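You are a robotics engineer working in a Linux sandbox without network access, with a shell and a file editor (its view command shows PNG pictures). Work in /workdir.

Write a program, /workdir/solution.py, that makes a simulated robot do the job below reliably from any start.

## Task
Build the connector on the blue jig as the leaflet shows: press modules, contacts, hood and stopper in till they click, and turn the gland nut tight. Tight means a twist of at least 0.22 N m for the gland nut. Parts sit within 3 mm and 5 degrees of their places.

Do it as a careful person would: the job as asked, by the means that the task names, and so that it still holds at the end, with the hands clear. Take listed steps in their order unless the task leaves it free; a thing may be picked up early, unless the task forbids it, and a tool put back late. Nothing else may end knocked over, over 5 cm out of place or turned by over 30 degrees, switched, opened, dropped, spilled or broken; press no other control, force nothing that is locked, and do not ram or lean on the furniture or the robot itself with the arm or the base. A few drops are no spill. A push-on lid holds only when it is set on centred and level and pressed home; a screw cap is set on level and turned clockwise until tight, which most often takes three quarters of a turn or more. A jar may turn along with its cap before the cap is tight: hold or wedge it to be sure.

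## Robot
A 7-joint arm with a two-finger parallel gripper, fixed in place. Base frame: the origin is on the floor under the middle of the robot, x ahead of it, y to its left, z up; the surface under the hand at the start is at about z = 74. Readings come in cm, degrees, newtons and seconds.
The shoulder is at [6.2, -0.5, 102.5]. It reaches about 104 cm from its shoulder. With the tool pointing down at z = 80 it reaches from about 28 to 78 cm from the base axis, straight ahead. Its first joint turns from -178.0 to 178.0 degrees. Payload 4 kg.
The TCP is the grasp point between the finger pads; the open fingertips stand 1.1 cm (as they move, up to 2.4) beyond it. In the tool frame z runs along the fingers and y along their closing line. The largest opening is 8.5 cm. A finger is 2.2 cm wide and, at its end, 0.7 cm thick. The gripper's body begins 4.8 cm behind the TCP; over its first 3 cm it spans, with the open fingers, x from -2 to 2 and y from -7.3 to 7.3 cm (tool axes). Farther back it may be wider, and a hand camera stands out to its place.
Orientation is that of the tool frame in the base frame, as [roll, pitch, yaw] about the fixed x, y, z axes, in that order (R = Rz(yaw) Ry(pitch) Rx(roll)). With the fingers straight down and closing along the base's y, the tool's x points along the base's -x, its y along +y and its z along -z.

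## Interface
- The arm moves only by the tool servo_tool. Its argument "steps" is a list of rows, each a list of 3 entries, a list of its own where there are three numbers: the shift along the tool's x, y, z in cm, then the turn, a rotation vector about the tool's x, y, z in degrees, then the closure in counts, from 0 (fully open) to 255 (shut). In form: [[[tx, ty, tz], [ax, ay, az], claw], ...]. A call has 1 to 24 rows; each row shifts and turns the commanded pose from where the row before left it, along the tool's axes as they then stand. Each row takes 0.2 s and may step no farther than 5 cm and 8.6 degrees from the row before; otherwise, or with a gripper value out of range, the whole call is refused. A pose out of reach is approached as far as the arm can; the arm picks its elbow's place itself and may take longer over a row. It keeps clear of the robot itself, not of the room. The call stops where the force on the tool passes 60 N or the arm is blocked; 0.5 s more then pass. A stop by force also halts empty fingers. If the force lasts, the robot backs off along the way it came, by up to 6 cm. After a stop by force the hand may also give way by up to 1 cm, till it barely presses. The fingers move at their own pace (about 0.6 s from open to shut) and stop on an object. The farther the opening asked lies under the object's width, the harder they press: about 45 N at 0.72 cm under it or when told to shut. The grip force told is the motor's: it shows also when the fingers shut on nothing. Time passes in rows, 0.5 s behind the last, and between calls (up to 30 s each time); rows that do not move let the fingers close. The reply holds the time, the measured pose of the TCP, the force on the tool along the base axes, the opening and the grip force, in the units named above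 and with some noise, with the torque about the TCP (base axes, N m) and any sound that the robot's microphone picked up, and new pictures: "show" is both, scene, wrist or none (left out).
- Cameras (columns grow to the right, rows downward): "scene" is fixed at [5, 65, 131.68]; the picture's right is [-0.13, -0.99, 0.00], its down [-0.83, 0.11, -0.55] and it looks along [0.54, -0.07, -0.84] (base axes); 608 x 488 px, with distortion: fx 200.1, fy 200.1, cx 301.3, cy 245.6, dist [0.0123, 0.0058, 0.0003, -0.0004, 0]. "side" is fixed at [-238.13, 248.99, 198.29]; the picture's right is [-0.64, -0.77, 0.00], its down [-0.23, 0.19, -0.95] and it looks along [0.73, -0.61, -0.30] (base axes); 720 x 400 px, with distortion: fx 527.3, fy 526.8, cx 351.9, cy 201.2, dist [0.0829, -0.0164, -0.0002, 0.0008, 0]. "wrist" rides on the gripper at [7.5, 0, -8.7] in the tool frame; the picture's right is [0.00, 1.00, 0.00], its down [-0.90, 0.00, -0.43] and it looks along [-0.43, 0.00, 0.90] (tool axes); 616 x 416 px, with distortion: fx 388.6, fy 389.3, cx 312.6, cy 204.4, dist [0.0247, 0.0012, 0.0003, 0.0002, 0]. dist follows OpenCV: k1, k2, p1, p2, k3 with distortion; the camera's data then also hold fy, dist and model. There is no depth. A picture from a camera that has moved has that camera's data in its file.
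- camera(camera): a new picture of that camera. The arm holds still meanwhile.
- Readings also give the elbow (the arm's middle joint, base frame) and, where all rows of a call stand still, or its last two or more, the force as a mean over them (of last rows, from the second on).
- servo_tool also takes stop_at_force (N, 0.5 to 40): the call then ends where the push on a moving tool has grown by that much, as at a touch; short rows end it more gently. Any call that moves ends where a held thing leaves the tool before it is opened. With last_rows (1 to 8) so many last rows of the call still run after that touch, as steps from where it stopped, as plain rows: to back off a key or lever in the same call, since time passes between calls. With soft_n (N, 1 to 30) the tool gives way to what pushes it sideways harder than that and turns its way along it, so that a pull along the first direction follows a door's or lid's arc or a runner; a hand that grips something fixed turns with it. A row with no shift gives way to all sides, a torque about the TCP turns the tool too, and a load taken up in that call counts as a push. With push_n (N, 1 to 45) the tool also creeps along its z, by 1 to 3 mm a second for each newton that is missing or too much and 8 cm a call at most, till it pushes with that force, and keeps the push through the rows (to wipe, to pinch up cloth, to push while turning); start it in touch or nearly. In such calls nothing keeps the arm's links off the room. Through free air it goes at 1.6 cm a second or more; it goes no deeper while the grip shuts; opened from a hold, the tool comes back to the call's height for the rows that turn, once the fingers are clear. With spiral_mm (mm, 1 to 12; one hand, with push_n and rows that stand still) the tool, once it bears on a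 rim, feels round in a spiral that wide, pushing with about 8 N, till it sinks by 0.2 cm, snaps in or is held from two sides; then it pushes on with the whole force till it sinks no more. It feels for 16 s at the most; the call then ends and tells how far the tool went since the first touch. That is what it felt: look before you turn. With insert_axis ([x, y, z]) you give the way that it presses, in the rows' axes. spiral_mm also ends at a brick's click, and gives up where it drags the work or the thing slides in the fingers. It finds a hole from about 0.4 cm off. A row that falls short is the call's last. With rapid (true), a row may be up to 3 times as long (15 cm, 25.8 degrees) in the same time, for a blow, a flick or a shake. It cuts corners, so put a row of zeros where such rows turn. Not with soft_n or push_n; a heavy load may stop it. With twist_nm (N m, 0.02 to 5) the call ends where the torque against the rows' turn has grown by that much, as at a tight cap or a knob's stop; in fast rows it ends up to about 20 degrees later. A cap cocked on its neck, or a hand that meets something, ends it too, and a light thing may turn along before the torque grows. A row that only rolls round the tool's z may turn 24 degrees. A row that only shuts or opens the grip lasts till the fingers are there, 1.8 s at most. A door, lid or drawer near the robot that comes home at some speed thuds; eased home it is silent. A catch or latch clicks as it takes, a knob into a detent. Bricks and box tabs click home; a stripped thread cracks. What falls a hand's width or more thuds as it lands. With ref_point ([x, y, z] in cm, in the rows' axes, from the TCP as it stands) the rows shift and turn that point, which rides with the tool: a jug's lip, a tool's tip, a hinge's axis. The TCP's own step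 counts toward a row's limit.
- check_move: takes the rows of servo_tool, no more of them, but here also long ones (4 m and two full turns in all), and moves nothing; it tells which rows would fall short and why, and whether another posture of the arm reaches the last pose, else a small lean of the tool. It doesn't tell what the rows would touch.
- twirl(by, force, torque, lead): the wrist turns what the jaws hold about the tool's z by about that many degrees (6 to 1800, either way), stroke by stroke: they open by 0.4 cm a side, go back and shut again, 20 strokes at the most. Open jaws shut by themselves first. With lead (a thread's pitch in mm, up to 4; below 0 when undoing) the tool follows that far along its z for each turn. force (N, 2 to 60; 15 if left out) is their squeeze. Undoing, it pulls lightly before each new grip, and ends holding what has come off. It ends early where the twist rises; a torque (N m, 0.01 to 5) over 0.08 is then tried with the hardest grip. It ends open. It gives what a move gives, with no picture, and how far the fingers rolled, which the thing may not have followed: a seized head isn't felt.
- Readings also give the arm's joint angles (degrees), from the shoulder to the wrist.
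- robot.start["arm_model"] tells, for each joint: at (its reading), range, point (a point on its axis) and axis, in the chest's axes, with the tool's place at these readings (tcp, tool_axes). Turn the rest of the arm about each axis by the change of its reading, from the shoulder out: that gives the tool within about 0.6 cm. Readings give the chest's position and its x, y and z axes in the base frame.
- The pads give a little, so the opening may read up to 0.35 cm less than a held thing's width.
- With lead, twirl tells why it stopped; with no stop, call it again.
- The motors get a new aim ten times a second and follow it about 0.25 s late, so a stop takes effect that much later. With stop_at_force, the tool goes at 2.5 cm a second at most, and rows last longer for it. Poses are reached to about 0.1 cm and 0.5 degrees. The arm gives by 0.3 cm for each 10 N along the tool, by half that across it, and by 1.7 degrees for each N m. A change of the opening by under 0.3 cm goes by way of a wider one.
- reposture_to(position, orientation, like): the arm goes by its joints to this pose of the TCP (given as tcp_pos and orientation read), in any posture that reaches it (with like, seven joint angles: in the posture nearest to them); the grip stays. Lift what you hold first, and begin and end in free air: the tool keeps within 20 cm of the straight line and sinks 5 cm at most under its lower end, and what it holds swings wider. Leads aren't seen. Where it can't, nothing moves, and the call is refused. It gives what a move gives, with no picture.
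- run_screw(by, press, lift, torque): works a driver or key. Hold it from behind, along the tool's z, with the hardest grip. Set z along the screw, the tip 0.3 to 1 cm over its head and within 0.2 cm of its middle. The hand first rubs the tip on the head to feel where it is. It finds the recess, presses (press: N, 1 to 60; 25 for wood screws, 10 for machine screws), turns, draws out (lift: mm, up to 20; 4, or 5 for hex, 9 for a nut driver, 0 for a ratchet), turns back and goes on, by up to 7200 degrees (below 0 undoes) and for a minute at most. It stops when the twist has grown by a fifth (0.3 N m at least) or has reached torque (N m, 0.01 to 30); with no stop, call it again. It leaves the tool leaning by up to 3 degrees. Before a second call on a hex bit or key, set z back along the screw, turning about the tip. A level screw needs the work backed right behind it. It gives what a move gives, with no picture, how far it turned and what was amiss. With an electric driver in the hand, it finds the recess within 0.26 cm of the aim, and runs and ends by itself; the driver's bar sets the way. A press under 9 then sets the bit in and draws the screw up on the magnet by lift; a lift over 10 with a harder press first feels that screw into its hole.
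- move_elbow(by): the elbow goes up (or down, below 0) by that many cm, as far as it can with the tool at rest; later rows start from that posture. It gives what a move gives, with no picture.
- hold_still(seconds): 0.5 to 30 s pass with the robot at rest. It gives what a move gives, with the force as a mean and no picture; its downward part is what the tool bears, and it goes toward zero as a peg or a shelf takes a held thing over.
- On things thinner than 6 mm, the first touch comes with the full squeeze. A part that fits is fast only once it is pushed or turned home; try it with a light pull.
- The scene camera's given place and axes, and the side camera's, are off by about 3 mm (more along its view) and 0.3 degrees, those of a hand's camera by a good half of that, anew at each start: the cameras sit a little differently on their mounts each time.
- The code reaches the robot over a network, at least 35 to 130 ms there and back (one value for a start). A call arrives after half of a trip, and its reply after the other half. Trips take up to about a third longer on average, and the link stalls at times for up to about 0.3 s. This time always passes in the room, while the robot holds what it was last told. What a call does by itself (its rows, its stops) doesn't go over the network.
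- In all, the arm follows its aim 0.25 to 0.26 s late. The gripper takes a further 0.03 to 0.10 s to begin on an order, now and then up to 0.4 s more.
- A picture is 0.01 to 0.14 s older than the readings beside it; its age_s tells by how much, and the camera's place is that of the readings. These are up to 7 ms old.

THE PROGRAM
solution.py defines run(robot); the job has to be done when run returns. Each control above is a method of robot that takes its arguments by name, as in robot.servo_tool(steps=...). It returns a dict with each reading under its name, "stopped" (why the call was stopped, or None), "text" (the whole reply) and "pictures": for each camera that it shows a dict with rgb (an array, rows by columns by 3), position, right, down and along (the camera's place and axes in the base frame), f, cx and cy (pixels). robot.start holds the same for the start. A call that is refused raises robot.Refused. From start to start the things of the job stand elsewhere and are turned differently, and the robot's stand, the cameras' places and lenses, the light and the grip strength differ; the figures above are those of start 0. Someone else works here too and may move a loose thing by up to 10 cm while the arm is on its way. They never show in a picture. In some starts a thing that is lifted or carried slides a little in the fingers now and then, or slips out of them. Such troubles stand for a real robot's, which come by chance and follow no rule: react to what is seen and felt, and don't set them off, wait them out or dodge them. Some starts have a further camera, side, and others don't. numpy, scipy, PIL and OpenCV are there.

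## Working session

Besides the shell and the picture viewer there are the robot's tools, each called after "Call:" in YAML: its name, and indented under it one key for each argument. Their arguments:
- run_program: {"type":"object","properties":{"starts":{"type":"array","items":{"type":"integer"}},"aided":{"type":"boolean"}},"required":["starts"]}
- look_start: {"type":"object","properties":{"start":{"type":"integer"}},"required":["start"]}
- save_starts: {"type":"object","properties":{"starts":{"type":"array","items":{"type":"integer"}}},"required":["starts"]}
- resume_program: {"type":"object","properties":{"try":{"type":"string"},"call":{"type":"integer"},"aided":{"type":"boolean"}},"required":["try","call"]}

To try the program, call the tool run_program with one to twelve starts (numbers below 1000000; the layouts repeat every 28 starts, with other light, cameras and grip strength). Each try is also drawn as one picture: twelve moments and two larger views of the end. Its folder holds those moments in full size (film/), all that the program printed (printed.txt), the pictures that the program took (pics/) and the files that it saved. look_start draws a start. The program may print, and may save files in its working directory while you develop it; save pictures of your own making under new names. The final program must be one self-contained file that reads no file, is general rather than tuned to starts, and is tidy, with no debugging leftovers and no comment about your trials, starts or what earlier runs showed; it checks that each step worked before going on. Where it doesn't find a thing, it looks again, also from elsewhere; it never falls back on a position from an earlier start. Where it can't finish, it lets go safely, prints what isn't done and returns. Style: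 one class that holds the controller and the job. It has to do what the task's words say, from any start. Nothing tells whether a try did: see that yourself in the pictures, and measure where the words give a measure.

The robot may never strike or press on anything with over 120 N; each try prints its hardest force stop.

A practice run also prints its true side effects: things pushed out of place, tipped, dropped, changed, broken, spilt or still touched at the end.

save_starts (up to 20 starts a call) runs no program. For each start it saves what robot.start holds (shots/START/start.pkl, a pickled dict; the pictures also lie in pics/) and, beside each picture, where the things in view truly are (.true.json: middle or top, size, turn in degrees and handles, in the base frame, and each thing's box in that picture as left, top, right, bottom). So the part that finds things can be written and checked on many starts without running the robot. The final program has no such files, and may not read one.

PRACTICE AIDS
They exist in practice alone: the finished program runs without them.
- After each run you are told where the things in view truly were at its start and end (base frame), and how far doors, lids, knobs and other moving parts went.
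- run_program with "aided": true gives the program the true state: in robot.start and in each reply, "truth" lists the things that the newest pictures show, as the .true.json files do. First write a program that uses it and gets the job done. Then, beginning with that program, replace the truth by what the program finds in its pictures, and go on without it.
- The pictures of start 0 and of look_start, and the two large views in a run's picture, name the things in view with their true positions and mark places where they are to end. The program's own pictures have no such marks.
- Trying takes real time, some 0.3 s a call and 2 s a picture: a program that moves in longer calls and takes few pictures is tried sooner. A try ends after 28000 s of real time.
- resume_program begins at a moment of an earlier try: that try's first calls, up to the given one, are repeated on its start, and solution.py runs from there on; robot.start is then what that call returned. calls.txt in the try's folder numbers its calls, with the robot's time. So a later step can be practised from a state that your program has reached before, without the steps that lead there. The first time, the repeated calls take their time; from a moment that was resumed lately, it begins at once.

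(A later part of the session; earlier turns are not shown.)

```bash
cd /workdir && cat src/p2_move.py
```

```text
    # ---------------------------------------------------------------- the arm

    def take(self, reply):
        """Notes down a reply's readings."""
        self.reading = reply
        self.tool = shift(*reply["tcp_pos"])
        self.tool[:3, :3] = Rotation.from_euler("xyz", reply["orientation"], degrees=True).as_matrix()
        self.clicked |= any(word in str(reply.get("heard")) for word in ("snap", "click"))
        return reply

    def forward(self, joints):
        """The tool's pose at these joint angles, with a point on each joint's axis and the axes."""
        pose, points, axes = self.chest, [], []
        for angle, at, point, axis in zip(joints, self.arm["at"], self.arm["point"], self.arm["axis"]):
            point, axis = np.array(point), np.array(axis)
            points.append(carry(pose, point))
            axes.append(pose[:3, :3] @ axis)
            link = turn(*axis * (angle - at))
            link[:3, 3] = point - link[:3, :3] @ point
            pose = pose @ link
        tool = shift(*self.arm["tcp"])
        tool[:3, :3] = np.array(self.arm["tool_axes"]).T
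        return pose @ tool, np.array(points), np.array(axes)

    def azimuth(self, point):
        return heading(point - self.shoulder)

    def solve(self, pose, strict=True):
        """Joint angles with the elbow up for a pose; None where it is too near the arm's limits."""
        _, points, _ = self.forward(self.arm["at"])
        wrist = carry(pose, -UP * np.linalg.norm(points[5] - carry(self.chest, np.array(self.arm["tcp"]))))
        stretch = np.linalg.norm(points[3] - points[1]) + np.linalg.norm(points[5] - points[3])
        span = np.linalg.norm(wrist - points[1])
        if strict and (span > stretch - 1.0 or np.linalg.norm((wrist - self.shoulder)[:2]) < 17):
            return None
        swing = self.azimuth(wrist)
        joints = np.array([swing, 25, 0, 85, 0, 60, wrap(heading(pose[:3, 1]) + 90 - swing)])
        moving = [0, 1, 3, 4, 5, 6]
        for _ in range(40):
            tool, points, axes = self.forward(joints)
            error = np.r_[pose[:3, 3] - tool[:3, 3], 30 * cv2.Rodrigues((pose @ inverse(tool))[:3, :3])[0].ravel()]
            if np.linalg.norm(error) < 0.05:
                break
            slopes = np.r_[np.cross(axes, tool[:3, 3] - points).T, 30 * axes.T][:, moving]
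            step = np.degrees(np.linalg.solve(slopes.T @ slopes + np.eye(6), slopes.T @ error))
            joints[moving] += step * min(1, 25 / np.abs(step).max())
        joints[6] = wrap(joints[6])
        low, high = np.array(self.arm["range"]).T
        fits = np.all((joints > low + 6) & (joints < high - 6)) and abs(joints[6]) < 162 and joints[5] > 15
        return joints if not strict or (fits and np.linalg.norm(error) < 0.2) else None

    def send(self, poses, **options):
        """Runs the tool through poses, one row each. Returns why it stopped, if it did."""
        rows, last = [], self.tool
        for pose in poses:
            step = inverse(last) @ pose
            rows.append([step[:3, 3].round(4).tolist(), turn_of(step).round(4).tolist(), self.claw])
            last = pose
        for first in range(0, len(rows), 24):
            if self.take(self.robot.servo_tool(steps=rows[first:first + 24], **options))["stopped"]:
                break
        return self.reading["stopped"]

    def line(self, goal, pace=2.0, **options):
        """A straight move of pace cm a row."""
        start = self.tool
        spin = turn_of(inverse(start) @ goal)
        count = int(max(apart(start, goal) / pace, np.linalg.norm(spin) / 7)) + 1
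        way = goal[:3, 3] - start[:3, 3]
        poses = [shift(*way * t) @ start @ turn(*spin * t) for t in np.arange(1, count + 1) / count]
        return self.send(poses, **options)

    def sink(self, goal, heights, point=(0, 0, 2), slack=0.08, way=UP):
        """Comes in by way of these heights over a pose, and makes up for the sideways miss of a point on the tool."""
        for height in heights:
            if self.line(shift(*height * way) @ goal, 1.0):
                raise Trouble("stopped on the way down: " + self.reading["stopped"])
        for _ in range(2):
            miss = carry(goal, np.array(point)) - carry(self.tool, np.array(point))
            miss -= (miss @ way) * way
            if np.linalg.norm(miss) < slack:
                break
            self.line(shift(*0.6 * miss) @ self.tool)

    def over(self, goal, way=UP):
        return (self.tool - goal)[:3, 3] @ way

    def lower(self, goal, short, force, pace, way=UP):
        """Straight on till the tool is that short of a pose, or the push has grown to a force. Returns if it has."""
        return bool(self.line(shift(*(short - self.over(goal, way)) * way) @ self.tool, pace, stop_at_force=force))

    def lift(self, height):
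        if self.line(shift(z=height) @ self.tool, 1.2):
            raise Trouble("stopped on the way up: " + self.reading["stopped"])

    def open_to(self, opening, move=True):
        self.claw = round(np.interp(opening, (0, 1.0, 1.8, 3.55, 5.21, 6.85, 8.5), (255, 225, 200, 150, 100, 50, 0)))
        if move:
            self.send([self.tool])

    # ---------------------------------------------------------------- keeping clear

    def hand_points(self, opening, load=None):
        """Balls (x, y, z, radius) in the tool frame that stand for the hand and the part it carries."""
        tip, half = fingertip(opening), opening / 2
        balls = []
        for sign in (-1, 1):
            for back, across, out, radius in ((0.25, 0.85, 0.25, 0.25), (0.25, 0.85, 0.5, 0.25),
                                              *((h, 0.75, 0.35, 0.35) for h in (0.9, 1.6, 2.3, 3.0)),
                                              *((h, 0.5, 0.85, 0.45) for h in (1.1, 1.8, 2.5, 3.2)),
                                              (3.9, 0.8, 1.4, 0.6), (4.5, 1.35, 0.7, 0.6), (5.1, 0.8, 2.55, 0.65),
                                              (5.6, 1.35, 0.6, 0.6), (6.3, 0.8, 2.5, 0.65), (7.5, 0.8, 2.4, 0.8)):
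                balls += [(x, sign * (half + out), tip - back, radius) for x in (-across, 0, across)]
        balls += [(x, y, -6.3, 1.3) for x in (-0.8, 0.8) for y in (-2.5, 0, 2.5)]
        balls += [(0, y, -8.5, 2.0) for y in (-4.6, 4.6)]
        balls += [(0, 0, z, 4.2) for z in (-10.5, -13, -15, -17, -20, -23, -27)] + [(0, 0, -31, 5.5)]
        balls += [(8.2, y, -9.7, 2.4) for y in (-0.6, 0.6)] + [(5, 0, -11.5, 1.8)]
        balls += [(5.6, y, -15.3, 2.4) for y in (-3, 0, 3)]
        balls += [(-4.5, y, z, 1.6) for y in (-1, 1) for z in (-9.1, -11.4)]
        if load:
            balls += [(*point, 0) for point in carry(load.grip, skin(load.kind))]
        return np.array(balls)

    def clearance(self, poses, opening, without=(), load=None):
        """The least gap between the hand at these poses and anything known."""
        balls = self.hand_points(opening, load)
        points = np.array([carry(pose, balls[:, :3]) for pose in poses])
        gaps = self.gap(self.room + self.bodies(without), points, 10.0)
        if "leaflet" in self.things:
            gaps = np.minimum(gaps, self.gap(self.bodies(set(self.things) - {"leaflet"}), points, 10.0) - 0.6)
        return np.min(gaps - balls[:, 3])

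    def joint_path(self, start, goal):
        """Poses along the joints' straight way between two poses, easing in and out."""
        first, last = self.solve(start, strict=False), self.solve(goal, strict=False)
        dense = [self.forward(first + (last - first) * t)[0] for t in np.linspace(0, 1, 13)]
        rows = max(max(apart(a, b) / 4.2, np.linalg.norm(turn_of(inverse(a) @ b)) / 7.5)
                   for a, b in zip(dense, dense[1:])) * 12
        pace = np.ones(int(rows) + 3)
        pace[[0, -1]] = 0.4
        return [self.forward(first + (last - first) * t)[0] for t in (np.cumsum(pace) / pace.sum())[:-1]] + [goal]

    def height(self, pose):
        """How far the lowest point of the hand and its load is over the table."""
        balls = self.hand_points(self.reading["grip_width"], self.held)
        return np.min(carry(pose, balls[:, :3])[:, 2] - balls[:, 3]) - self.table_z

    def raised(self, pose, rise, pull=0.0, aside=0.0):
        """The pose lifted, set aside, and drawn in by pull or by what the arm's reach asks."""
        outward = unit((pose[:3, 3] - self.shoulder) * (1, 1, 0))
        lifted = shift(*max(rise, 0) * UP + aside * np.cross(UP, outward)) @ pose
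        for way in sorted(range(-30, 16, 2), key=lambda way: abs(way + pull)):
            if self.solve(shift(*outward * way) @ lifted) is not None:
                return shift(*outward * way) @ lifted
        return pose

    def travel(self, goal):
        """Goes to a pose in free air by a way that keeps clear of everything known."""
        opening = self.reading["grip_width"] if self.held else max(self.reading["grip_width"], 8.5 - self.claw / 31)
        ends = [self.tool, goal]
        need = min(self.clearance(ends, opening, load=self.held) - 0.2, 1.5)
        ways = list(product(((0, 0), (10, 0), (-10, 0), (0, 10), (0, -10)),
                            ((12, 0), (18, 0), (12, 10), (18, 10), (18, 20), (30, 6), (30, 20))))
        if np.linalg.norm((goal - self.tool)[:2, 3]) < 13:
            ways.insert(0, ((), (0, 0)))
        best = None
        for asides, (height, pull) in ways:
            stops = [self.raised(end, height - self.height(end), pull, aside) for end, aside in zip(ends, asides)]
            poses = [pose for a, b in zip([self.tool] + stops, stops + [goal]) if np.abs(a - b).max() > 1e-3
                     for pose in self.joint_path(a, b)]
            if not poses:
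                return
            middle = [pose for pose in poses if min(apart(pose, end) for end in ends) > 7]
            spare = self.clearance(poses, opening, load=self.held) - need
            if middle:
                spare = min(spare, self.clearance(middle, opening, load=self.held) / 3 - 1)
            if best is None or spare > best[0]:
                best = spare, poses
            if spare >= 0:
                break
        if best[0] < -0.7:
            raise Trouble("no clear way")
        if self.send(best[1]):
            raise Trouble("stopped on the way: " + self.reading["stopped"])
        if apart(self.tool, goal) > 0.6:
            self.line(goal)
        ideal = self.forward(self.solve(self.tool, strict=False))[1][3]
        if np.linalg.norm(ideal - self.reading["elbow"]) > 12:
            self.take(self.robot.move_elbow(by=float(min(ideal[2] - self.reading["elbow"][2] + 0.5, 35))))

    # ---------------------------------------------------------------- taking stock

    def overlook(self, azimuth):
        """A picture from high up, to which the arm goes by its joints."""
        pose = shift(*self.shoulder[:2], self.table_z + 45) @ turn(z=azimuth) @ shift(x=47) @ turn(y=-38) @ DOWN
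        angles = Rotation.from_matrix(pose[:3, :3]).as_euler("xyz", degrees=True)
        try:
            self.take(self.robot.reposture_to(position=pose[:3, 3].tolist(), orientation=angles.tolist(),
                                              like=self.solve(pose, strict=False).tolist()))
        except self.robot.Refused:
            self.travel(pose)
        return self.snap()

    def table_points(self, view):
        """Points at the table's height that show its colour."""
        line = np.arange(-100, 100, 0.5)
        points = np.stack(np.meshgrid(line, line, [self.table_z]), -1).reshape(-1, 3) + (*self.shoulder[:2], 0)
        mask = cv2.morphologyEx(np.uint8(self.shade(view, "table")), cv2.MORPH_OPEN, np.ones((7, 7))) > 0
        return points[self.lookup(mask & view.free, self.project(view, points))]

    def sweep(self):
        """Sweeps the camera along the table from high up."""
        start = min(self.azimuth(self.tool[:3, 3]), MAST_AZIMUTH)
        self.line(shift(z=max(0, self.table_z + 36 - self.tool[2, 3])) @ self.tool, 3)
        views = [self.overlook(start)]
        if self.table is None:
            self.set_balance(views, "yellow")
        points = self.table_points(views[0])
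        if len(points) < 200:
            raise Trouble("no table under the hand")
        for way, limit in ((1, MAST_AZIMUTH), (-1, -120)):
            azimuth = start
            while way * (limit - azimuth) > 6:
                beyond = way * wrap(heading((points - self.shoulder).T) - azimuth)
                if np.sum(beyond > 19) < 20:
                    break
                azimuth += way * min(25, abs(limit - azimuth))
                views.append(self.overlook(azimuth))
                points = np.r_[points, self.table_points(views[-1])]
        if self.table is None:
            self.set_balance(views, "table")
            self.note_table(points)
        return views

    def set_balance(self, views, colour):
        """Takes the colour cast out of the pictures, by the table's colour."""
        tint = np.median(np.concatenate([view.image[self.shade(view, colour)] for view in views]), axis=0)
        self.balance = TABLE_TINT * tint[0] / tint
        for view in views:
            view.shades = {}

    def note_table(self, points):
        """Notes down the table and the walls behind and beside it."""
        middle, size, angle = cv2.minAreaRect(points[:, :2].astype(np.float32))
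        angle += 90 * (size[0] > size[1])
        away = self.azimuth(np.r_[middle, 0])
        self.table = shift(*middle, self.table_z) @ turn(z=away + wrap(angle - away, 180))
        self.table_size = np.sort(size)
        depth, half = self.table_size / 2
        self.room = [(self.table, [box(depth, half, -5, 0), box(10, 150, -70, 31, depth + 10.5),
                                   box(10, 150, -70, 200, depth + 21), box(150, 10, -70, 200, y=-half - 18.5)])]
```

```bash
cd /workdir && sed -n 1,345p src/p3_job.py
```

```text
    def look_at(self, point, far=24, swing=0, slant=0, bearing=0):
        """A picture of a point from about that far. The hand is swung round the upright and slanted toward the
        robot, or toward a bearing beside it."""
        wishes = product((0, 6, 14), range(-120, 121, 30), range(-30, 41, 10))
        for more, yaw, tilt in sorted(wishes, key=lambda w: w[0] / 6 + abs(w[1] - swing) / 50 + abs(w[2] - slant) / 14):
            eye = shift(*point) @ turn(z=self.azimuth(point) + bearing) @ turn(y=-tilt) @ shift(z=far + more)
            pose = eye @ turn(z=yaw) @ turn(y=-20) @ DOWN @ shift(*-self.mount[:3, 3])
            sight = np.linspace(point, eye[:3, 3], 20)[3:]
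            by_mast = self.azimuth(carry(pose, -30 * UP)) > max(MAST_AZIMUTH, self.azimuth(point) + 3)
            if (not by_mast and self.solve(pose) is not None and self.clearance([pose], 8.5, load=self.held) > 3
                    and self.gap(self.bodies(set(self.things) - {"leaflet"}), sight).min() > 1):
                self.travel(pose)
                return self.snap()
        raise Trouble("no place to look from")

    def middle(self, name):
        thing = self.things[name]
        if name in self.astray or name != "leaflet" and not is_upright(thing.pose):
            return carry(thing.pose, UP * top(thing.kind) / 2)
        return carry(thing.pose, UP * thing.kind.spots[0, 2])

    def looks(self, name):
        """Near pictures of a thing where it is taken to be; of a big one from two sides."""
        wishes = [(27, -50, 20), (27, 50, -10)] if is_big(self.things[name].kind) else [(22, 0, 0)]
        return [self.look_at(self.middle(name), *wish) for wish in wishes]

    def look_round(self, point, far):
        return [self.look_at(point, far, *wish) for wish in ((-30, 30, 60), (0, -30, 0), (30, 30, -60))]

    def searches(self, name):
        """Pictures in which to seek a thing, ever farther afield, with the place and the radius to seek it in."""
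        if name in self.things:
            point = self.middle(name)
            if name not in self.astray:
                yield self.looks(name), point, 14
            yield self.look_round(point, 32), point, 15
        yield self.sweep(), None, 120
        depth, half = self.table_size / 2
        for point in carry(self.table, grid((-depth / 2, depth / 2), np.linspace(10 - half, half - 10, 5), 0)):
            if self.gap(self.bodies(set(self.things) - {"leaflet"}), point) > 3:
                yield [self.look_at(point, 34)], point, 18

    def locate(self, name):
        """Finds a thing afresh, and returns near pictures of it."""
        if not self.held:
            self.open_to(8.5, move=False)
        fallen = name in self.astray
        for views, point, radius in self.searches(name):
            if not self.find(views, name, point, radius, fallen):
                continue
            if fallen or point is None or np.linalg.norm(self.middle(name) - point) > 3:
                views = self.look_round(self.middle(name), 23 + 4 * is_big(self.things[name].kind)) if fallen \
                    else self.looks(name)
                if not self.find(views, name, self.middle(name), 4, fallen):
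                    continue
            for other in {"housing", "hood"} & set(self.things) - {name}:
                if apart(self.things[other].pose, self.things[name].pose) < 16:
                    self.find(views, other, self.middle(other), 4)
            self.astray.discard(name)
            return views
        if sort_of(name) in FITTINGS:
            self.astray.add(name)
        raise Trouble(f"the {name} is not to be found")

    def take_stock(self):
        """Finds the things on the table and sets the camera's place on the hand right."""
        views = self.sweep()
        if not self.find(views, "leaflet") and not self.find(self.sweep(), "leaflet"):
            raise Trouble("the leaflet is not to be found")
        if not self.find(views, "jig"):
            self.locate("jig")
        self.find_parts(views)
        self.calibrate()
        for name in set(self.things) - {"jig"}:
            thing = self.things[name]
            near = self.showing(views, thing.kind, thing.pose)
            thing.pose = self.refine(near, name, thing.pose, self.bodies([name]))[0]
        return self.read_leaflet(views)

    def find_parts(self, views):
        """Seeks the parts, and the wooden stands where the parts that belong on them are."""
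        for stand, names in (("rest", ("hood", "housing", "gasket")), ("block", COLOURS)):
            places = [self.middle(name) for name in names if self.find(views, name)]
            if places:
                self.find(views, stand, np.median(places, axis=0), 14)
        for name in ("nut", "grommet", "stopper"):
            self.find(views, name)

    def calibrate(self):
        """Fits the jig and the camera's place on the hand together, in pictures from all round."""
        for _ in range(3):
            wishes = (27, -90, 0), (21, 0, 30), (20, 0, -20), (27, 90, 0)
            views = [self.look_at(self.middle("jig"), *wish) for wish in wishes]
            jig, mount = self.things["jig"], self.mount
            result = self.fit(views, [(jig.kind, jig.pose)], (1, 1, 0.04, 0, 0, 5), self.bodies(["jig"]),
                              (18, 12, 8, 5, 3, 2, 2), mount_spread=(0.3, 0.3, 0.4, 0.3, 0.3, 0.3))
            if result.match > 0.7:
                jig.pose = result.motion @ jig.pose
                self.table_z = self.table[2, 3] = jig.pose[2, 3]
                return
            self.mount = mount
            self.locate("jig")
        raise Trouble("the jig cannot be measured")

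    def read_leaflet(self, views):
        """The order of the modules in the leaflet's fourth picture, from the jig's -x end."""
        sheet = self.things["leaflet"].pose
        patch = grid((-0.2, 0, 0.2), (-0.25, 0, 0.25), 0)
        spots = np.c_[MODULE_SPOTS, np.zeros(4)][:, None] + patch
        for attempt in range(3):
            best = 0, ()
            for view, offset in product(views, grid(np.arange(-0.4, 0.5, 0.2), np.arange(-0.8, 0.9, 0.2), 0)):
                pixels = self.project(view, carry(sheet, spots + offset))
                share = {colour: self.lookup(self.shade(view, ALIKE.get(colour, (colour,))[0]), pixels).mean(1)
                         for colour in COLOURS}
                for order in permutations(COLOURS):
                    best = max(best, (np.prod([share[colour][k] for k, colour in enumerate(order)]), order))
            if best[0] > 0.3:
                return best[1]
            views = [self.look_at(carry(sheet, spots[1, 4]), 28, 30 * attempt, 40)]
        raise Trouble("the leaflet cannot be read")

    def contacts(self):
        return [name for name in self.things if sort_of(name) == "contact"]

    def find_contacts(self):
        """Notes down the contacts that stand in the block's holes; if it sees none, it looks from nearer."""
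        for name in self.contacts():
            del self.things[name]
        views = self.locate("block")
        kind, line = KINDS["contact"], (np.arange(4) - 1.5) * CONTACT_PITCH
        block = self.things["block"].pose
        for _ in range(2):
            for k, hole in enumerate(grid(line, line, kind.levels[0])):
                pose, others = block @ shift(*hole), self.bodies()
                result = self.fit(views, [(kind, pose)], (0.3, 0.3, 0, 0, 0, 0), others)
                pose = result.motion @ pose
                if result.match > 0.5 and result.share > 0.25 and self.colour_share(views, kind, pose, others) > 0.4:
                    self.things[f"contact {k}"] = SimpleNamespace(kind=kind, pose=pose)
            if self.contacts():
                return
            views = [self.look_at(point, 22) for point in carry(block, grid((-5, 5), (-5, 5), BLOCK_TOP))]

    # ---------------------------------------------------------------- taking parts up

    def grasps(self, name, askew):
        """Ways to take a part, the handiest first, each with the fingertips' pose on it and the tool's roll."""
        fitting, part = FITTINGS[sort_of(name)], self.things[name].pose
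        holds, leans = (fitting.side_holds, range(-135, 136, 9)) if askew else (fitting.holds, LEANS)
        grasps = []
        for rank, hold in enumerate(holds):
            for yaw, lean in product(hold.yaws, [lean for lean in leans if abs(lean) <= hold.lean]):
                tips = shift(*hold.at, hold.low + 1.1 * abs(np.sin(np.radians(lean)))) @ turn(z=yaw) @ turn(y=-lean)
                for roll in hold.rolls:
                    axes = part @ tips @ turn(x=roll)
                    slant = np.degrees(np.arccos(np.clip(axes[2, 2], -1, 1)))
                    if slant < MOST_SLANT and abs(axes[2, 1]) < 0.5:
                        swing = wrap(heading(axes[:3, 1]) - 90 - self.azimuth(part[:3, 3]))
                        cost = (2 * rank + 4 * self.misses.count((name, hold)) + max(abs(lean), slant) / 8
                                + abs(roll) / 2.5 + abs(swing) / 200 + 3 * abs(axes[2, 1]) * (slant > 30))
                        grasps.append(SimpleNamespace(name=name, kind=self.things[name].kind, cost=cost, hold=hold,
                                                      yaw=yaw, lean=lean, roll=roll, slant=slant, tips=tips,
                                                      askew=askew, lost=False))
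        return sorted(grasps, key=lambda grasp: grasp.cost)

    def reach_for(self, grasp):
        """Works a grasp out for a part where it is. Returns the hand's way to it, or None if there is no room."""
        part, width, itself = self.things[grasp.name].pose, grasp.hold.width, [grasp.name]
        back = DOWN @ shift(z=-fingertip(width))
        goal = part @ grasp.tips @ turn(x=grasp.roll) @ back
        deeper = 0.0
        if grasp.askew:
            deeper = min(0.6, self.clearance([shift(z=0.5) @ goal], width, itself) - 0.57)
            if deeper + 1.1 * abs(goal[2, 0]) < 0.22:
                return None
        tips = inverse(part) @ shift(z=-deeper) @ part @ grasp.tips
        grasp.hand, grasp.approach = tips @ back, tips @ turn(x=grasp.roll) @ back
        grasp.grip, goal = inverse(grasp.hand), part @ grasp.approach
        grasp.way = -goal[:3, 2] if grasp.askew else UP
        poses = [shift(*far * grasp.way) @ goal for far in (0, 1, 2, LIFT)] + [shift(z=LIFT) @ goal]
        if self.clearance(poses, width + 1.4, itself) < (0.04 if grasp.askew else 0.13):
            return None
        return poses if all(self.solve(poses[k]) is not None for k in (0, -1)) else None

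    def plan(self, name, seat):
        """Chooses how to hold a part where it is; if it can be, so that it can also be set on its seat."""
        best, settings = None, {}
        for askew in (False, True) if is_upright(self.things[name].pose) else (True,):
            for grasp in self.grasps(name, askew):
                if best and grasp.cost >= best.cost - 0.3:
                    break
                poses = self.reach_for(grasp)
                if not poses:
                    continue
                grasp.cost += 2 * max(0, 1 - self.clearance(poses, grasp.hold.width + 1.4, [name, "block", "rest"]))
                key = grasp.hold, grasp.lean, grasp.yaw * bool(grasp.kind.period)
                if seat and key not in settings:
                    settings[key] = self.plan_setting(grasp, seat)
                if seat and settings[key]:
                    grasp.cost += settings[key].cost
                elif seat:  # it will be put down: stood up, but a contact only laid another way
                    grasp.cost += 12 + (sort_of(name) == "contact") * (grasp.slant - abs(grasp.lean)) / 8
                best = grasp if not best or grasp.cost < best.cost else best
            if best:
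                return best
        raise Trouble(f"no way to hold the {name}")

    def plan_setting(self, load, seat):
        """The best turn for a held part on its seat, and how far short of the seat the fingers have to stop."""
        fitting = FITTINGS[sort_of(load.name)]
        options = []
        for yaw in fitting.yaws:
            across = sort_of(load.name) == "contact" and yaw not in SIDES
            yaw -= 0 if load.kind.period else load.yaw
            pose = self.things["jig"].pose @ shift(*seat) @ turn(z=yaw) @ load.hand
            roll = wrap(heading(pose[:3, 1]) + 90 - self.azimuth(pose[:3, 3]))
            backdrop = carry(inverse(self.table), pose[:3, 3] - 1.1 * (seat[2] + 7) * pose[:3, 0])
            dark = load.kind.colour == "black" and np.any(np.abs(backdrop[:2]) > self.table_size / 2)
            options.append((abs(roll) / 200 + 0.5 * dark + 2.5 * across, yaw, pose))
        best, others = None, set(self.things) - {"jig"}

        def is_clear(pose, z):
            return self.clearance([shift(z=z) @ pose], load.hold.width + 0.7, others) > 0.04

        for cost, yaw, pose in sorted(options, key=lambda option: option[0]):
            above = shift(z=fitting.mouth + 3) @ pose
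            if (best and cost >= best.cost) or abs(load.lean) > MOST_SLANT or not is_clear(pose, fitting.stands):
                continue
            room = self.clearance([pose, above], load.hold.width + 1, [load.name, "jig"])
            if room > 0.5 and self.solve(pose) is not None and self.solve(above) is not None:
                short = next((z for z in np.arange(-0.7, fitting.stands, 0.1) if is_clear(pose, z)), fitting.stands)
                cost += max(0, short - 1.2) + max(0, 2.5 - room)
                if not best or cost < best.cost:
                    best = SimpleNamespace(cost=cost, yaw=yaw, short=short)
        return best

    def track(self, name, views, spread=0.4):
        """Fits a thing to new pictures where it is taken to be. Returns whether it is there."""
        thing, others = self.things[name], self.bodies([name])
        leans = 1.5 if 0.87 < thing.pose[2, 2] < 0.9995 else 0
        spin = 3 if thing.kind.period or not is_upright(thing.pose) else 0
        result = self.fit(views, [(thing.kind, thing.pose)], (spread, spread, 0.1 * leans, leans, leans, spin), others,
                          (14, 9, 5, 3, 2), frame=shift(*thing.pose[:3, 3]))
        pose = result.motion @ thing.pose
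        if result.match < 0.5 or result.match < 0.72 and self.colour_share(views, thing.kind, pose, others) < 0.45:
            return False
        thing.pose = pose
        return True

    def hover(self, name, seat):
        """Brings the open hand over a part and measures it there. Returns the grasp and its depth."""
        for _ in range(3):
            load = self.plan(name, seat)
            part = self.things[name].pose
            goal = part @ load.approach
            tips = carry(goal, grid((-1.1, 1.1), (-load.hold.width / 2, load.hold.width / 2), fingertip(load.hold.width)))
            depth = np.max(carry(part, skin(load.kind)) @ load.way) - np.min(tips @ load.way)
            self.open_to(min(load.hold.width + 1.4, 8.5), move=False)
            far = depth + 2.5 + 2 * is_big(load.kind)
            self.travel(self.raised(shift(*far * load.way) @ goal, 0))
            if self.track(name, [self.snap()]):
                return load, depth
            if load.askew:
                self.astray.add(name)
            elif sort_of(name) == "contact":
                self.find_contacts()
                break
            self.locate(name)
        raise Trouble(f"the {name} is not where it was")

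    def pick(self, name, seat=None):
        """Takes a part up."""
        if name not in self.things or name in self.astray or name in ("housing", "hood"):
            self.locate(name)
        load, depth = self.hover(name, seat)
        goal = self.things[name].pose @ load.approach
        self.misses.append((name, load.hold))
        self.sink(goal, (depth + 0.6,), slack=0.2, way=load.way)
        if self.lower(goal, 0.1, 6, 0.35, load.way) and self.over(goal, load.way) > 0.3:
            raise Trouble(f"the fingers touched something beside the {name}")
        self.misses.pop()
        self.sink(goal, (), slack=0.12, way=load.way)
        miss = inverse(self.tool) @ goal
        self.open_to(0)
        if abs(self.reading["grip_width"] - load.hold.width) > 0.4:
            raise Trouble(f"the fingers did not shut on the {name}")
        load.grip = load.taken = shift(miss[0, 3], 0, miss[2, 3]) @ turn(y=turn_of(miss)[1]) @ inverse(load.hand)
        del self.things[name]
        self.held, self.clicked, self.second_look = load, False, True
        self.lift(LIFT)
        self.check_grip()

    def holds(self):
        gone = self.held.lost or "left the tool" in str(self.reading["stopped"])
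        return self.reading["grip_width"] > 0.7 * self.held.hold.width - 0.2 and not gone

    def check_grip(self):
        if not self.holds():
            raise Trouble(f"the {self.held.name} has left the fingers")

    def check_hold(self):
        """Takes a picture and measures how the part lies in the fingers, where it may have slid down and swung."""
        self.check_grip()
        load, view = self.held, self.snap()
        frame, best = self.tool @ shift(z=1.5), (0.0, None)
        by_corner = load.askew and load.hold.width < 2
        starts = [(0, 0), *product((0.4, 0.8, 1.2, 1.6), (0, -6, 6))][:1 if by_corner else None]
        for drop, swing in starts + [(0, swing) for swing in (8, -8, 16, -16, 24, -24) if abs(load.lean) > 32]:
            pose = shift(z=-drop) @ frame @ turn(y=swing) @ inverse(frame) @ self.tool @ load.taken
            spread = (0.08, 0.05, 0.08, 2, 2, 2) if by_corner else (0.2, 0.05, 0.3, 0, 3, 0) if abs(load.lean) > 32 \
                else (0.05, 0.05, 0.3, 0, 3 if drop else 1, 0)
            result = self.fit([view], [(load.kind, pose)], spread, [], in_hand=True, frame=frame)
            best = max(best, (result.match - 0.1 * bool(drop or swing), result.motion @ pose), key=lambda fit: fit[0])
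            if best[0] > 0.8:
                break
        load.grip = inverse(self.tool) @ best[1] if best[0] > 0.5 else load.taken
        load.lost = load.hold.width < 0.3 and best[0] < 0.3  # the opening does not tell so thin a hold from none
        self.check_grip()
        return view

    # ---------------------------------------------------------------- setting parts in

    def measure_assembly(self, view, hover):
        """Measures the assembly past the part in the hand, from where that hides it least."""
        jig = self.things["jig"]

        def shown(pose):
            trial = SimpleNamespace(**{**vars(view), "tool": pose})
            points, _, outward, _ = self.contour(trial, jig.kind, jig.pose)
            return self.in_sight(trial, points + 0.06 * outward, self.bodies(), view.free).sum()

        if not is_big(self.held.kind) and self.track("jig", [view], 0.3):
            return True
        poses = [shift(*hover[:3, 1] * side + (0, 0, up)) @ hover
                 for side, up in ((8, 1), (-8, 1), (11, 6), (-11, 6), (7, 12), (-7, 12))]
        poses = [pose for pose in poses if self.solve(pose) is not None
                 and self.clearance([pose], self.reading["grip_width"], load=self.held) > 1.5]
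        for pose in sorted(poses, key=lambda pose: apart(pose, hover) - shown(pose) / 3)[:2]:
            self.travel(pose)
            if self.track("jig", [self.snap()], 0.3):
                return True
        return False

    def bring(self, seat):
        """Carries the held part over its seat and measures both. Returns the plan for setting it."""
```

```bash
cd /workdir && sed -n 346,660p src/p3_job.py
```

```text
        load, fitting = self.held, FITTINGS[sort_of(self.held.name)]
        for _ in range(3):
            setting = self.plan_setting(load, seat)
            if not setting:
                raise Trouble(f"no way to set the {load.name}")
            height = max(fitting.mouth, top(self.kinds["jig"]) - seat[2]) + 2.5
            hover = shift(z=height) @ self.seated(seat, setting.yaw)
            self.travel(hover)
            if not self.measure_assembly(self.check_hold(), hover):
                before = self.things["jig"].pose
                self.locate("jig")
                if np.abs(self.things["jig"].pose - before).max() > 0.3:
                    continue
            if apart(self.tool, hover) > 2:
                self.travel(hover)
                self.check_hold()
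            return setting
        raise Trouble("the assembly cannot be measured")

    def seated(self, seat, yaw):
        """The tool's pose when the held part is on its seat."""
        return self.things["jig"].pose @ shift(*seat) @ turn(z=yaw) @ inverse(self.held.grip)

    def let_go(self):
        load = self.held
        self.open_to(load.hold.width + 0.7)
        self.things[load.name] = SimpleNamespace(kind=load.kind, pose=self.tool @ load.grip)
        self.held = None

    def free_place(self):
        """A pose in which to set the held part on the table, so that it is easy to take up again:
        upright if it can stand so, else on its side."""
        load, opening = self.held, self.held.hold.width + 1.4
        lean = np.degrees(np.arctan2(load.grip[0, 2], -load.grip[2, 2]))
        places = grid(*(np.arange(3 - half, half - 3, 2) for half in self.table_size / 2), 0)
        for tilt in (90, -90, 0) if sort_of(load.name) == "contact" else (0, 90, -90):
            options = []
            for yaw in range(0, 360, 15) if abs(lean - tilt) < MOST_SLANT + 5 else ():
                hand = turn(z=yaw) @ turn(y=tilt - lean) @ DOWN
                foot = places[:, None] + carry(hand @ load.grip, skin(load.kind)[::3]) * (1, 1, 0) + 0.7 * UP
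                room = np.minimum(self.gap(self.bodies(), carry(self.table, foot), 7.0).min(1),
                                  (self.table_size / 2 - np.abs(foot[..., :2])).min((1, 2)) - 1)
                for place, spare in zip(places[room > 2], room[room > 2]):
                    pose = self.table @ shift(*place) @ hand
                    roll = wrap(heading(pose[:3, 1]) + 90 - self.azimuth(pose[:3, 3]))
                    options.append((apart(pose, self.tool) - 6 * spare + abs(roll) / 15, pose))
            for _, pose in sorted(options, key=lambda option: option[0])[:1000:2]:
                bearing = heading(-(pose @ load.grip)[:3, 2]) if tilt else heading(pose[:3, 1]) + 90
                again = shift(*pose[:3, 3] + 2.5 * UP) @ turn(z=bearing) @ turn(y=-abs(tilt) / 2) @ DOWN
                poses = [shift(z=-self.height(pose)) @ pose, again]
                above = [shift(z=LIFT) @ pose for pose in poses]
                if all(self.solve(pose) is not None for pose in poses + above) and self.clearance(above, opening) > 2:
                    return poses[0]
        raise Trouble(f"no place to put the {load.name} down")

    def put_down(self):
        """Sets the held part on a free place on the table."""
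        name, goal = self.held.name, self.free_place()
        self.travel(shift(z=LIFT) @ goal)
        self.check_hold()
        goal = shift(z=-self.height(goal)) @ goal
        self.sink(goal, (1.2,), slack=0.5)
        self.lower(goal, -0.6, 3, 0.2)
        self.let_go()
        self.line(self.tool @ shift(z=-top(self.things[name].kind) - 0.5), 1.0)
        self.astray.add(name)

    def insert(self, seat):
        """Sets the held part in, as far as the fingers can follow it, and lets go of it."""
        load, fitting = self.held, FITTINGS[sort_of(self.held.name)]
        setting = self.bring(seat)
        goal = self.seated(seat, setting.yaw)
        unslid = self.things["jig"].pose @ shift(*seat) @ load.hand
        force = 16 if fitting.clicks and not load.askew else 8
        self.sink(goal, (fitting.mouth + 1.1, fitting.mouth + 0.45), load.grip[:3, 3])
        self.clicked = False
        touched = self.lower(unslid, setting.short + 0.15, force, 0.22)
        if touched and not self.clicked and self.over(goal) > fitting.stands + 0.15:
            self.send([self.tool] * 8, push_n=force, insert_axis=(-self.tool[2, :3]).tolist(), spiral_mm=4)
            if not self.clicked and self.over(goal) > fitting.stands + 0.15:
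                self.lower(unslid, setting.short + 0.15, force, 0.22)
            if not self.clicked and self.over(goal) > fitting.stands + 0.3:
                raise Trouble(f"the {load.name} does not go in")
        self.let_go()
        self.astray.add(load.name)

    def hand_over(self, point, opening, roll=0):
        """The upright tool's pose with its fingertips at a point; roll is counted from the arm's own direction."""
        return shift(*point) @ turn(z=self.azimuth(point) + roll) @ DOWN @ shift(z=-fingertip(opening))

    def press(self, name, seat, force):
        """Presses a part down with the shut fingers. Returns how far it is still over its seat."""
        part = self.things[name]
        crown = carry(self.things["jig"].pose, np.add(seat, (0, 0, top(part.kind))))
        goal = self.hand_over(crown, 0, heading(self.tool[:3, 1]) + 90 - self.azimuth(crown))
        start = max(part.pose[2, 3] + top(part.kind) - crown[2], 0) + 0.9
        self.lift(start + 0.3 - self.over(goal))
        self.open_to(0)
        self.sink(goal, (start,), slack=0.15)
        self.lower(goal, -1.2, force, 0.2)
        left = self.over(goal)
        part.pose = self.things["jig"].pose @ shift(*seat) @ shift(z=left)
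        self.lift(2)
        return left

    def lies_on(self, name, seat, view):
        """Whether a picture from above shows a part in its place, or so little over it that it stands by itself."""
        self.track("jig", [view], 0.3)
        kind, stands, others = self.things[name].kind, FITTINGS[sort_of(name)].stands, self.bodies([name])
        for height in np.arange(0, stands, 1.0):
            pose = self.things["jig"].pose @ shift(*seat) @ shift(z=height)
            result = self.fit([view], [(kind, pose)], (0.1, 0.1, 0.3, 1, 1, 0.5), others, (4, 3, 2))
            if (result.match > 0.6 and np.all(np.abs(result.change) < (0.25, 0.25, 0.8, 2.8, 2.8, 2))
                    and self.colour_share([view], kind, result.motion @ pose, others) > 0.45):
                self.things[name].pose = result.motion @ pose
                return True
        return False

    def tighten(self, seat):
        """Turns the nut clockwise, stroke by stroke, till it has twice stood up to the twist asked for."""
        hold = FITTINGS["nut"].holds[0]
        point = carry(self.things["jig"].pose, np.add(seat, (0, 0, hold.low)))
        for first, count in ((96, 24), (130, 12), (-34, 12)):
            stroke = [self.hand_over(point, hold.width, first - 8 * k) for k in range(count + 1)]
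            if self.clearance(stroke, hold.width + 1.2, ["jig", "nut"]) > 1:
                break
        else:
            raise Trouble("no room to turn the nut")
        if self.tool[2, 2] > -0.995 or apart(self.tool, stroke[0]) > 2:
            self.lift(LIFT)
            self.travel(shift(z=LIFT) @ stroke[0])
        for _ in range(300 // count):
            self.open_to(hold.width + 1.2, move=False)
            self.roll_to(stroke[0])
            self.open_to(0)
            if abs(self.reading["grip_width"] - hold.width) > 0.4:
                raise Trouble("the fingers did not shut on the nut")
            resists = self.send(stroke[1:], push_n=8, twist_nm=0.4 * NUT_TWIST)
            self.open_to(hold.width + 1.2)
            if resists and self.twist(stroke[0], hold) and self.twist(stroke[0], hold):
                self.lift(LIFT)
                return
        raise Trouble("the nut does not get tight")

    def roll_to(self, pose):
        """Rolls the open hand about its own axis, the way that keeps the wrist in its range, and comes to a pose."""
        rolls = [wrap(heading(tool[:3, 1]) + 90 - self.azimuth(pose[:3, 3])) for tool in (self.tool, pose)]
        turns = np.linspace(rolls[0] - rolls[1], 0, int(abs(rolls[0] - rolls[1]) / 22) + 2)
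        self.line(pose @ turn(z=-turns[0]))
        if self.send([self.tool @ turn(z=turns[0] - angle) for angle in turns[1:]]):
            raise Trouble("stopped while turning back: " + self.reading["stopped"])
        self.sink(pose, (), slack=0.1)

    def twist(self, pose, hold):
        """Takes a fresh grip on the nut and turns it slowly. Returns whether the twist rose to what is asked."""
        self.roll_to(pose)
        self.open_to(0)
        stopped = self.send([self.tool @ turn(z=2 * k) for k in range(1, 25)], push_n=8, twist_nm=NUT_TWIST)
        self.open_to(hold.width + 1.2)
        return bool(stopped) and "torque" in stopped

    def make_fast(self, name, seat):
        """Brings a part that stands in its place home, and checks that it is."""
        if name == "nut":
            self.tighten(seat)
            seat = np.subtract(seat, (0, 0, NUT_TRAVEL))
            home = abs(self.press(name, seat, 6)) < 0.4
        elif name == "grommet":
            home = abs(self.press(name, seat, 10)) < 0.25
        elif not FITTINGS[sort_of(name)].clicks:
            self.lift(4)
            self.open_to(8.5, move=False)
            self.lift(3)
            home = self.lies_on(name, seat, self.snap())
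        elif self.clicked:
            self.lift(top(self.things[name].kind) + 0.5)
            home = True
        else:
            for force in (22, 35):
                level = abs(self.press(name, seat, force)) < 0.4
                home = level and self.clicked
                if home:
                    break
            if level and not home and self.fitted[-1][0] == "gasket":
                self.astray.discard(name)
                self.turn_housing(name)
                return
        if not home:
            raise Trouble(f"the {name} is not home")
        self.astray.discard(name)
        del self.things[name]
        self.fitted.append((name, seat))
        self.note_assembly()

    def note_assembly(self):
        kind = KINDS["jig"]
        for name, seat in self.fitted:
            kind = joined(kind, KINDS[sort_of(name)], seat)
        self.kinds["jig"] = self.things["jig"].kind = kind

    # ---------------------------------------------------------------- the job

    def steps(self, order):
        """The leaflet's steps as parts and their seats in the jig's frame."""
        cells = [(k - 1.5) * CELL_PITCH for k in range(4)]
        return [("housing", (0, 0, JIG_TOP)), ("gasket", (0, 0, 3.8)),
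                *((colour, (x, 0, 2.0)) for colour, x in zip(order, cells)),
                *(("contact", (x, y, 4.4)) for x in cells for y in (-HOLE_Y, HOLE_Y)),
                ("hood", (0, 0, 4.5)), ("grommet", (0, 0, 10.95)), ("nut", (0, 0, 12.1)), ("stopper", (0, 0, 12.55))]

    def turn_housing(self, module):
        """The cells are keyed, and the housing looks the same from both sides. A first module that goes all the way
        in without a click shows it to be the wrong way round: the parts come off, to be fitted anew."""
        self.turns += 1
        if self.turns > 2:
            raise Trouble(f"the {module} module does not click")
        print("The first module does not click: turning the housing round.")
        self.keep_trying(self.set_aside, module)
        for _ in range(2):
            name, seat = self.fitted.pop()
            self.note_assembly()
            pose = self.things["jig"].pose @ shift(*seat) @ turn(z=180)
            self.things[name] = SimpleNamespace(kind=KINDS[name], pose=pose)
            if name == "gasket":
                self.keep_trying(self.set_aside, name)

    def set_aside(self, name):
        if not self.held:
            self.pick(name)
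        self.put_down()

    def next_contact(self):
        """The contact to fit next: one that has fallen, else the nearest."""
        fallen = [name for name in self.astray if sort_of(name) == "contact"]
        if not fallen and not self.contacts():
            self.find_contacts()
        names = fallen or sorted(self.contacts(), key=lambda name: apart(self.things[name].pose, self.tool))
        if not names:
            self.astray.add("contact")
        return names[0] if names else "contact"

    def has_landed(self, name, seat):
        """Whether a part that was last seen near its seat stands in its place."""
        point = carry(self.things["jig"].pose, np.add(seat, (0, 0, top(KINDS[sort_of(name)]))))
        if not (self.second_look or name == "nut") or name not in self.astray & set(self.things):
            return False
        self.second_look = False
        if np.linalg.norm((self.middle(name) - point)[:2]) > 4:
            return False
        self.open_to(8.5, move=False)
        if not self.lies_on(name, seat, self.look_at(point, 22, 0, 30)):
            return False
        self.travel(self.hand_over(point + 5 * UP, 8.5))
        return True

    def do_step(self, sort, seat):
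        """Takes a part, sets it on its seat and makes it fast. One that lies awkwardly is first put down elsewhere."""
        name = self.held.name if self.held else self.next_contact() if sort == "contact" else sort
        if not self.has_landed(name, seat):
            for _ in range(3):
                if not self.held:
                    self.pick(name, seat)
                if self.plan_setting(self.held, seat):
                    break
                self.put_down()
            else:
                raise Trouble(f"no way to set the {name}")
            self.insert(seat)
        self.make_fast(name, seat)

    def keep_trying(self, action, *arguments):
        for attempt in range(1, 7):
            try:
                return action(*arguments)
            except (Trouble, self.robot.Refused) as trouble:
                print(f"Trouble: {trouble}")
                self.back_off(put_down=attempt % 2 == 0)
        raise Defeat(f"the {arguments[0]} could not be fitted")

    def back_off(self, put_down):
        """Draws the hand up after a mishap, and notes a part that has left it."""
        if self.held and not self.holds():
            name = self.held.name
            self.let_go()
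            self.things[name].pose[2, 3] = self.table_z + self.floor(name, self.things[name].pose[:3, 3])
            self.astray.add(name)
        elif not self.held and self.claw == 255 and self.reading["grip_width"] > 0.3:
            self.open_to(min(self.reading["grip_width"] + 1, 8.5))
        self.line(shift(z=np.clip(14 - self.height(self.tool), 0, 5)) @ self.tool, 1.0)
        if self.held and put_down:
            try:
                self.put_down()
            except (Trouble, self.robot.Refused):
                self.back_off(put_down=False)

    def build(self):
        """Does the whole job, and ends with the hand empty and clear."""
        steps = self.steps(COLOURS)
        try:
            steps = self.steps(self.take_stock())
            while len(self.fitted) < len(steps):
                self.keep_trying(self.do_step, *steps[len(self.fitted)])
            print("The connector is built.")
        except (Trouble, Defeat, self.robot.Refused) as trouble:
            print(f"Giving up: {trouble}. Not fitted:", ", ".join(name for name, _ in steps[len(self.fitted):]))
        self.back_off(put_down=True)
        if self.held:
            self.lower(self.tool, -self.height(self.tool), 3, 0.3)
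            self.let_go()
            self.back_off(put_down=False)
```

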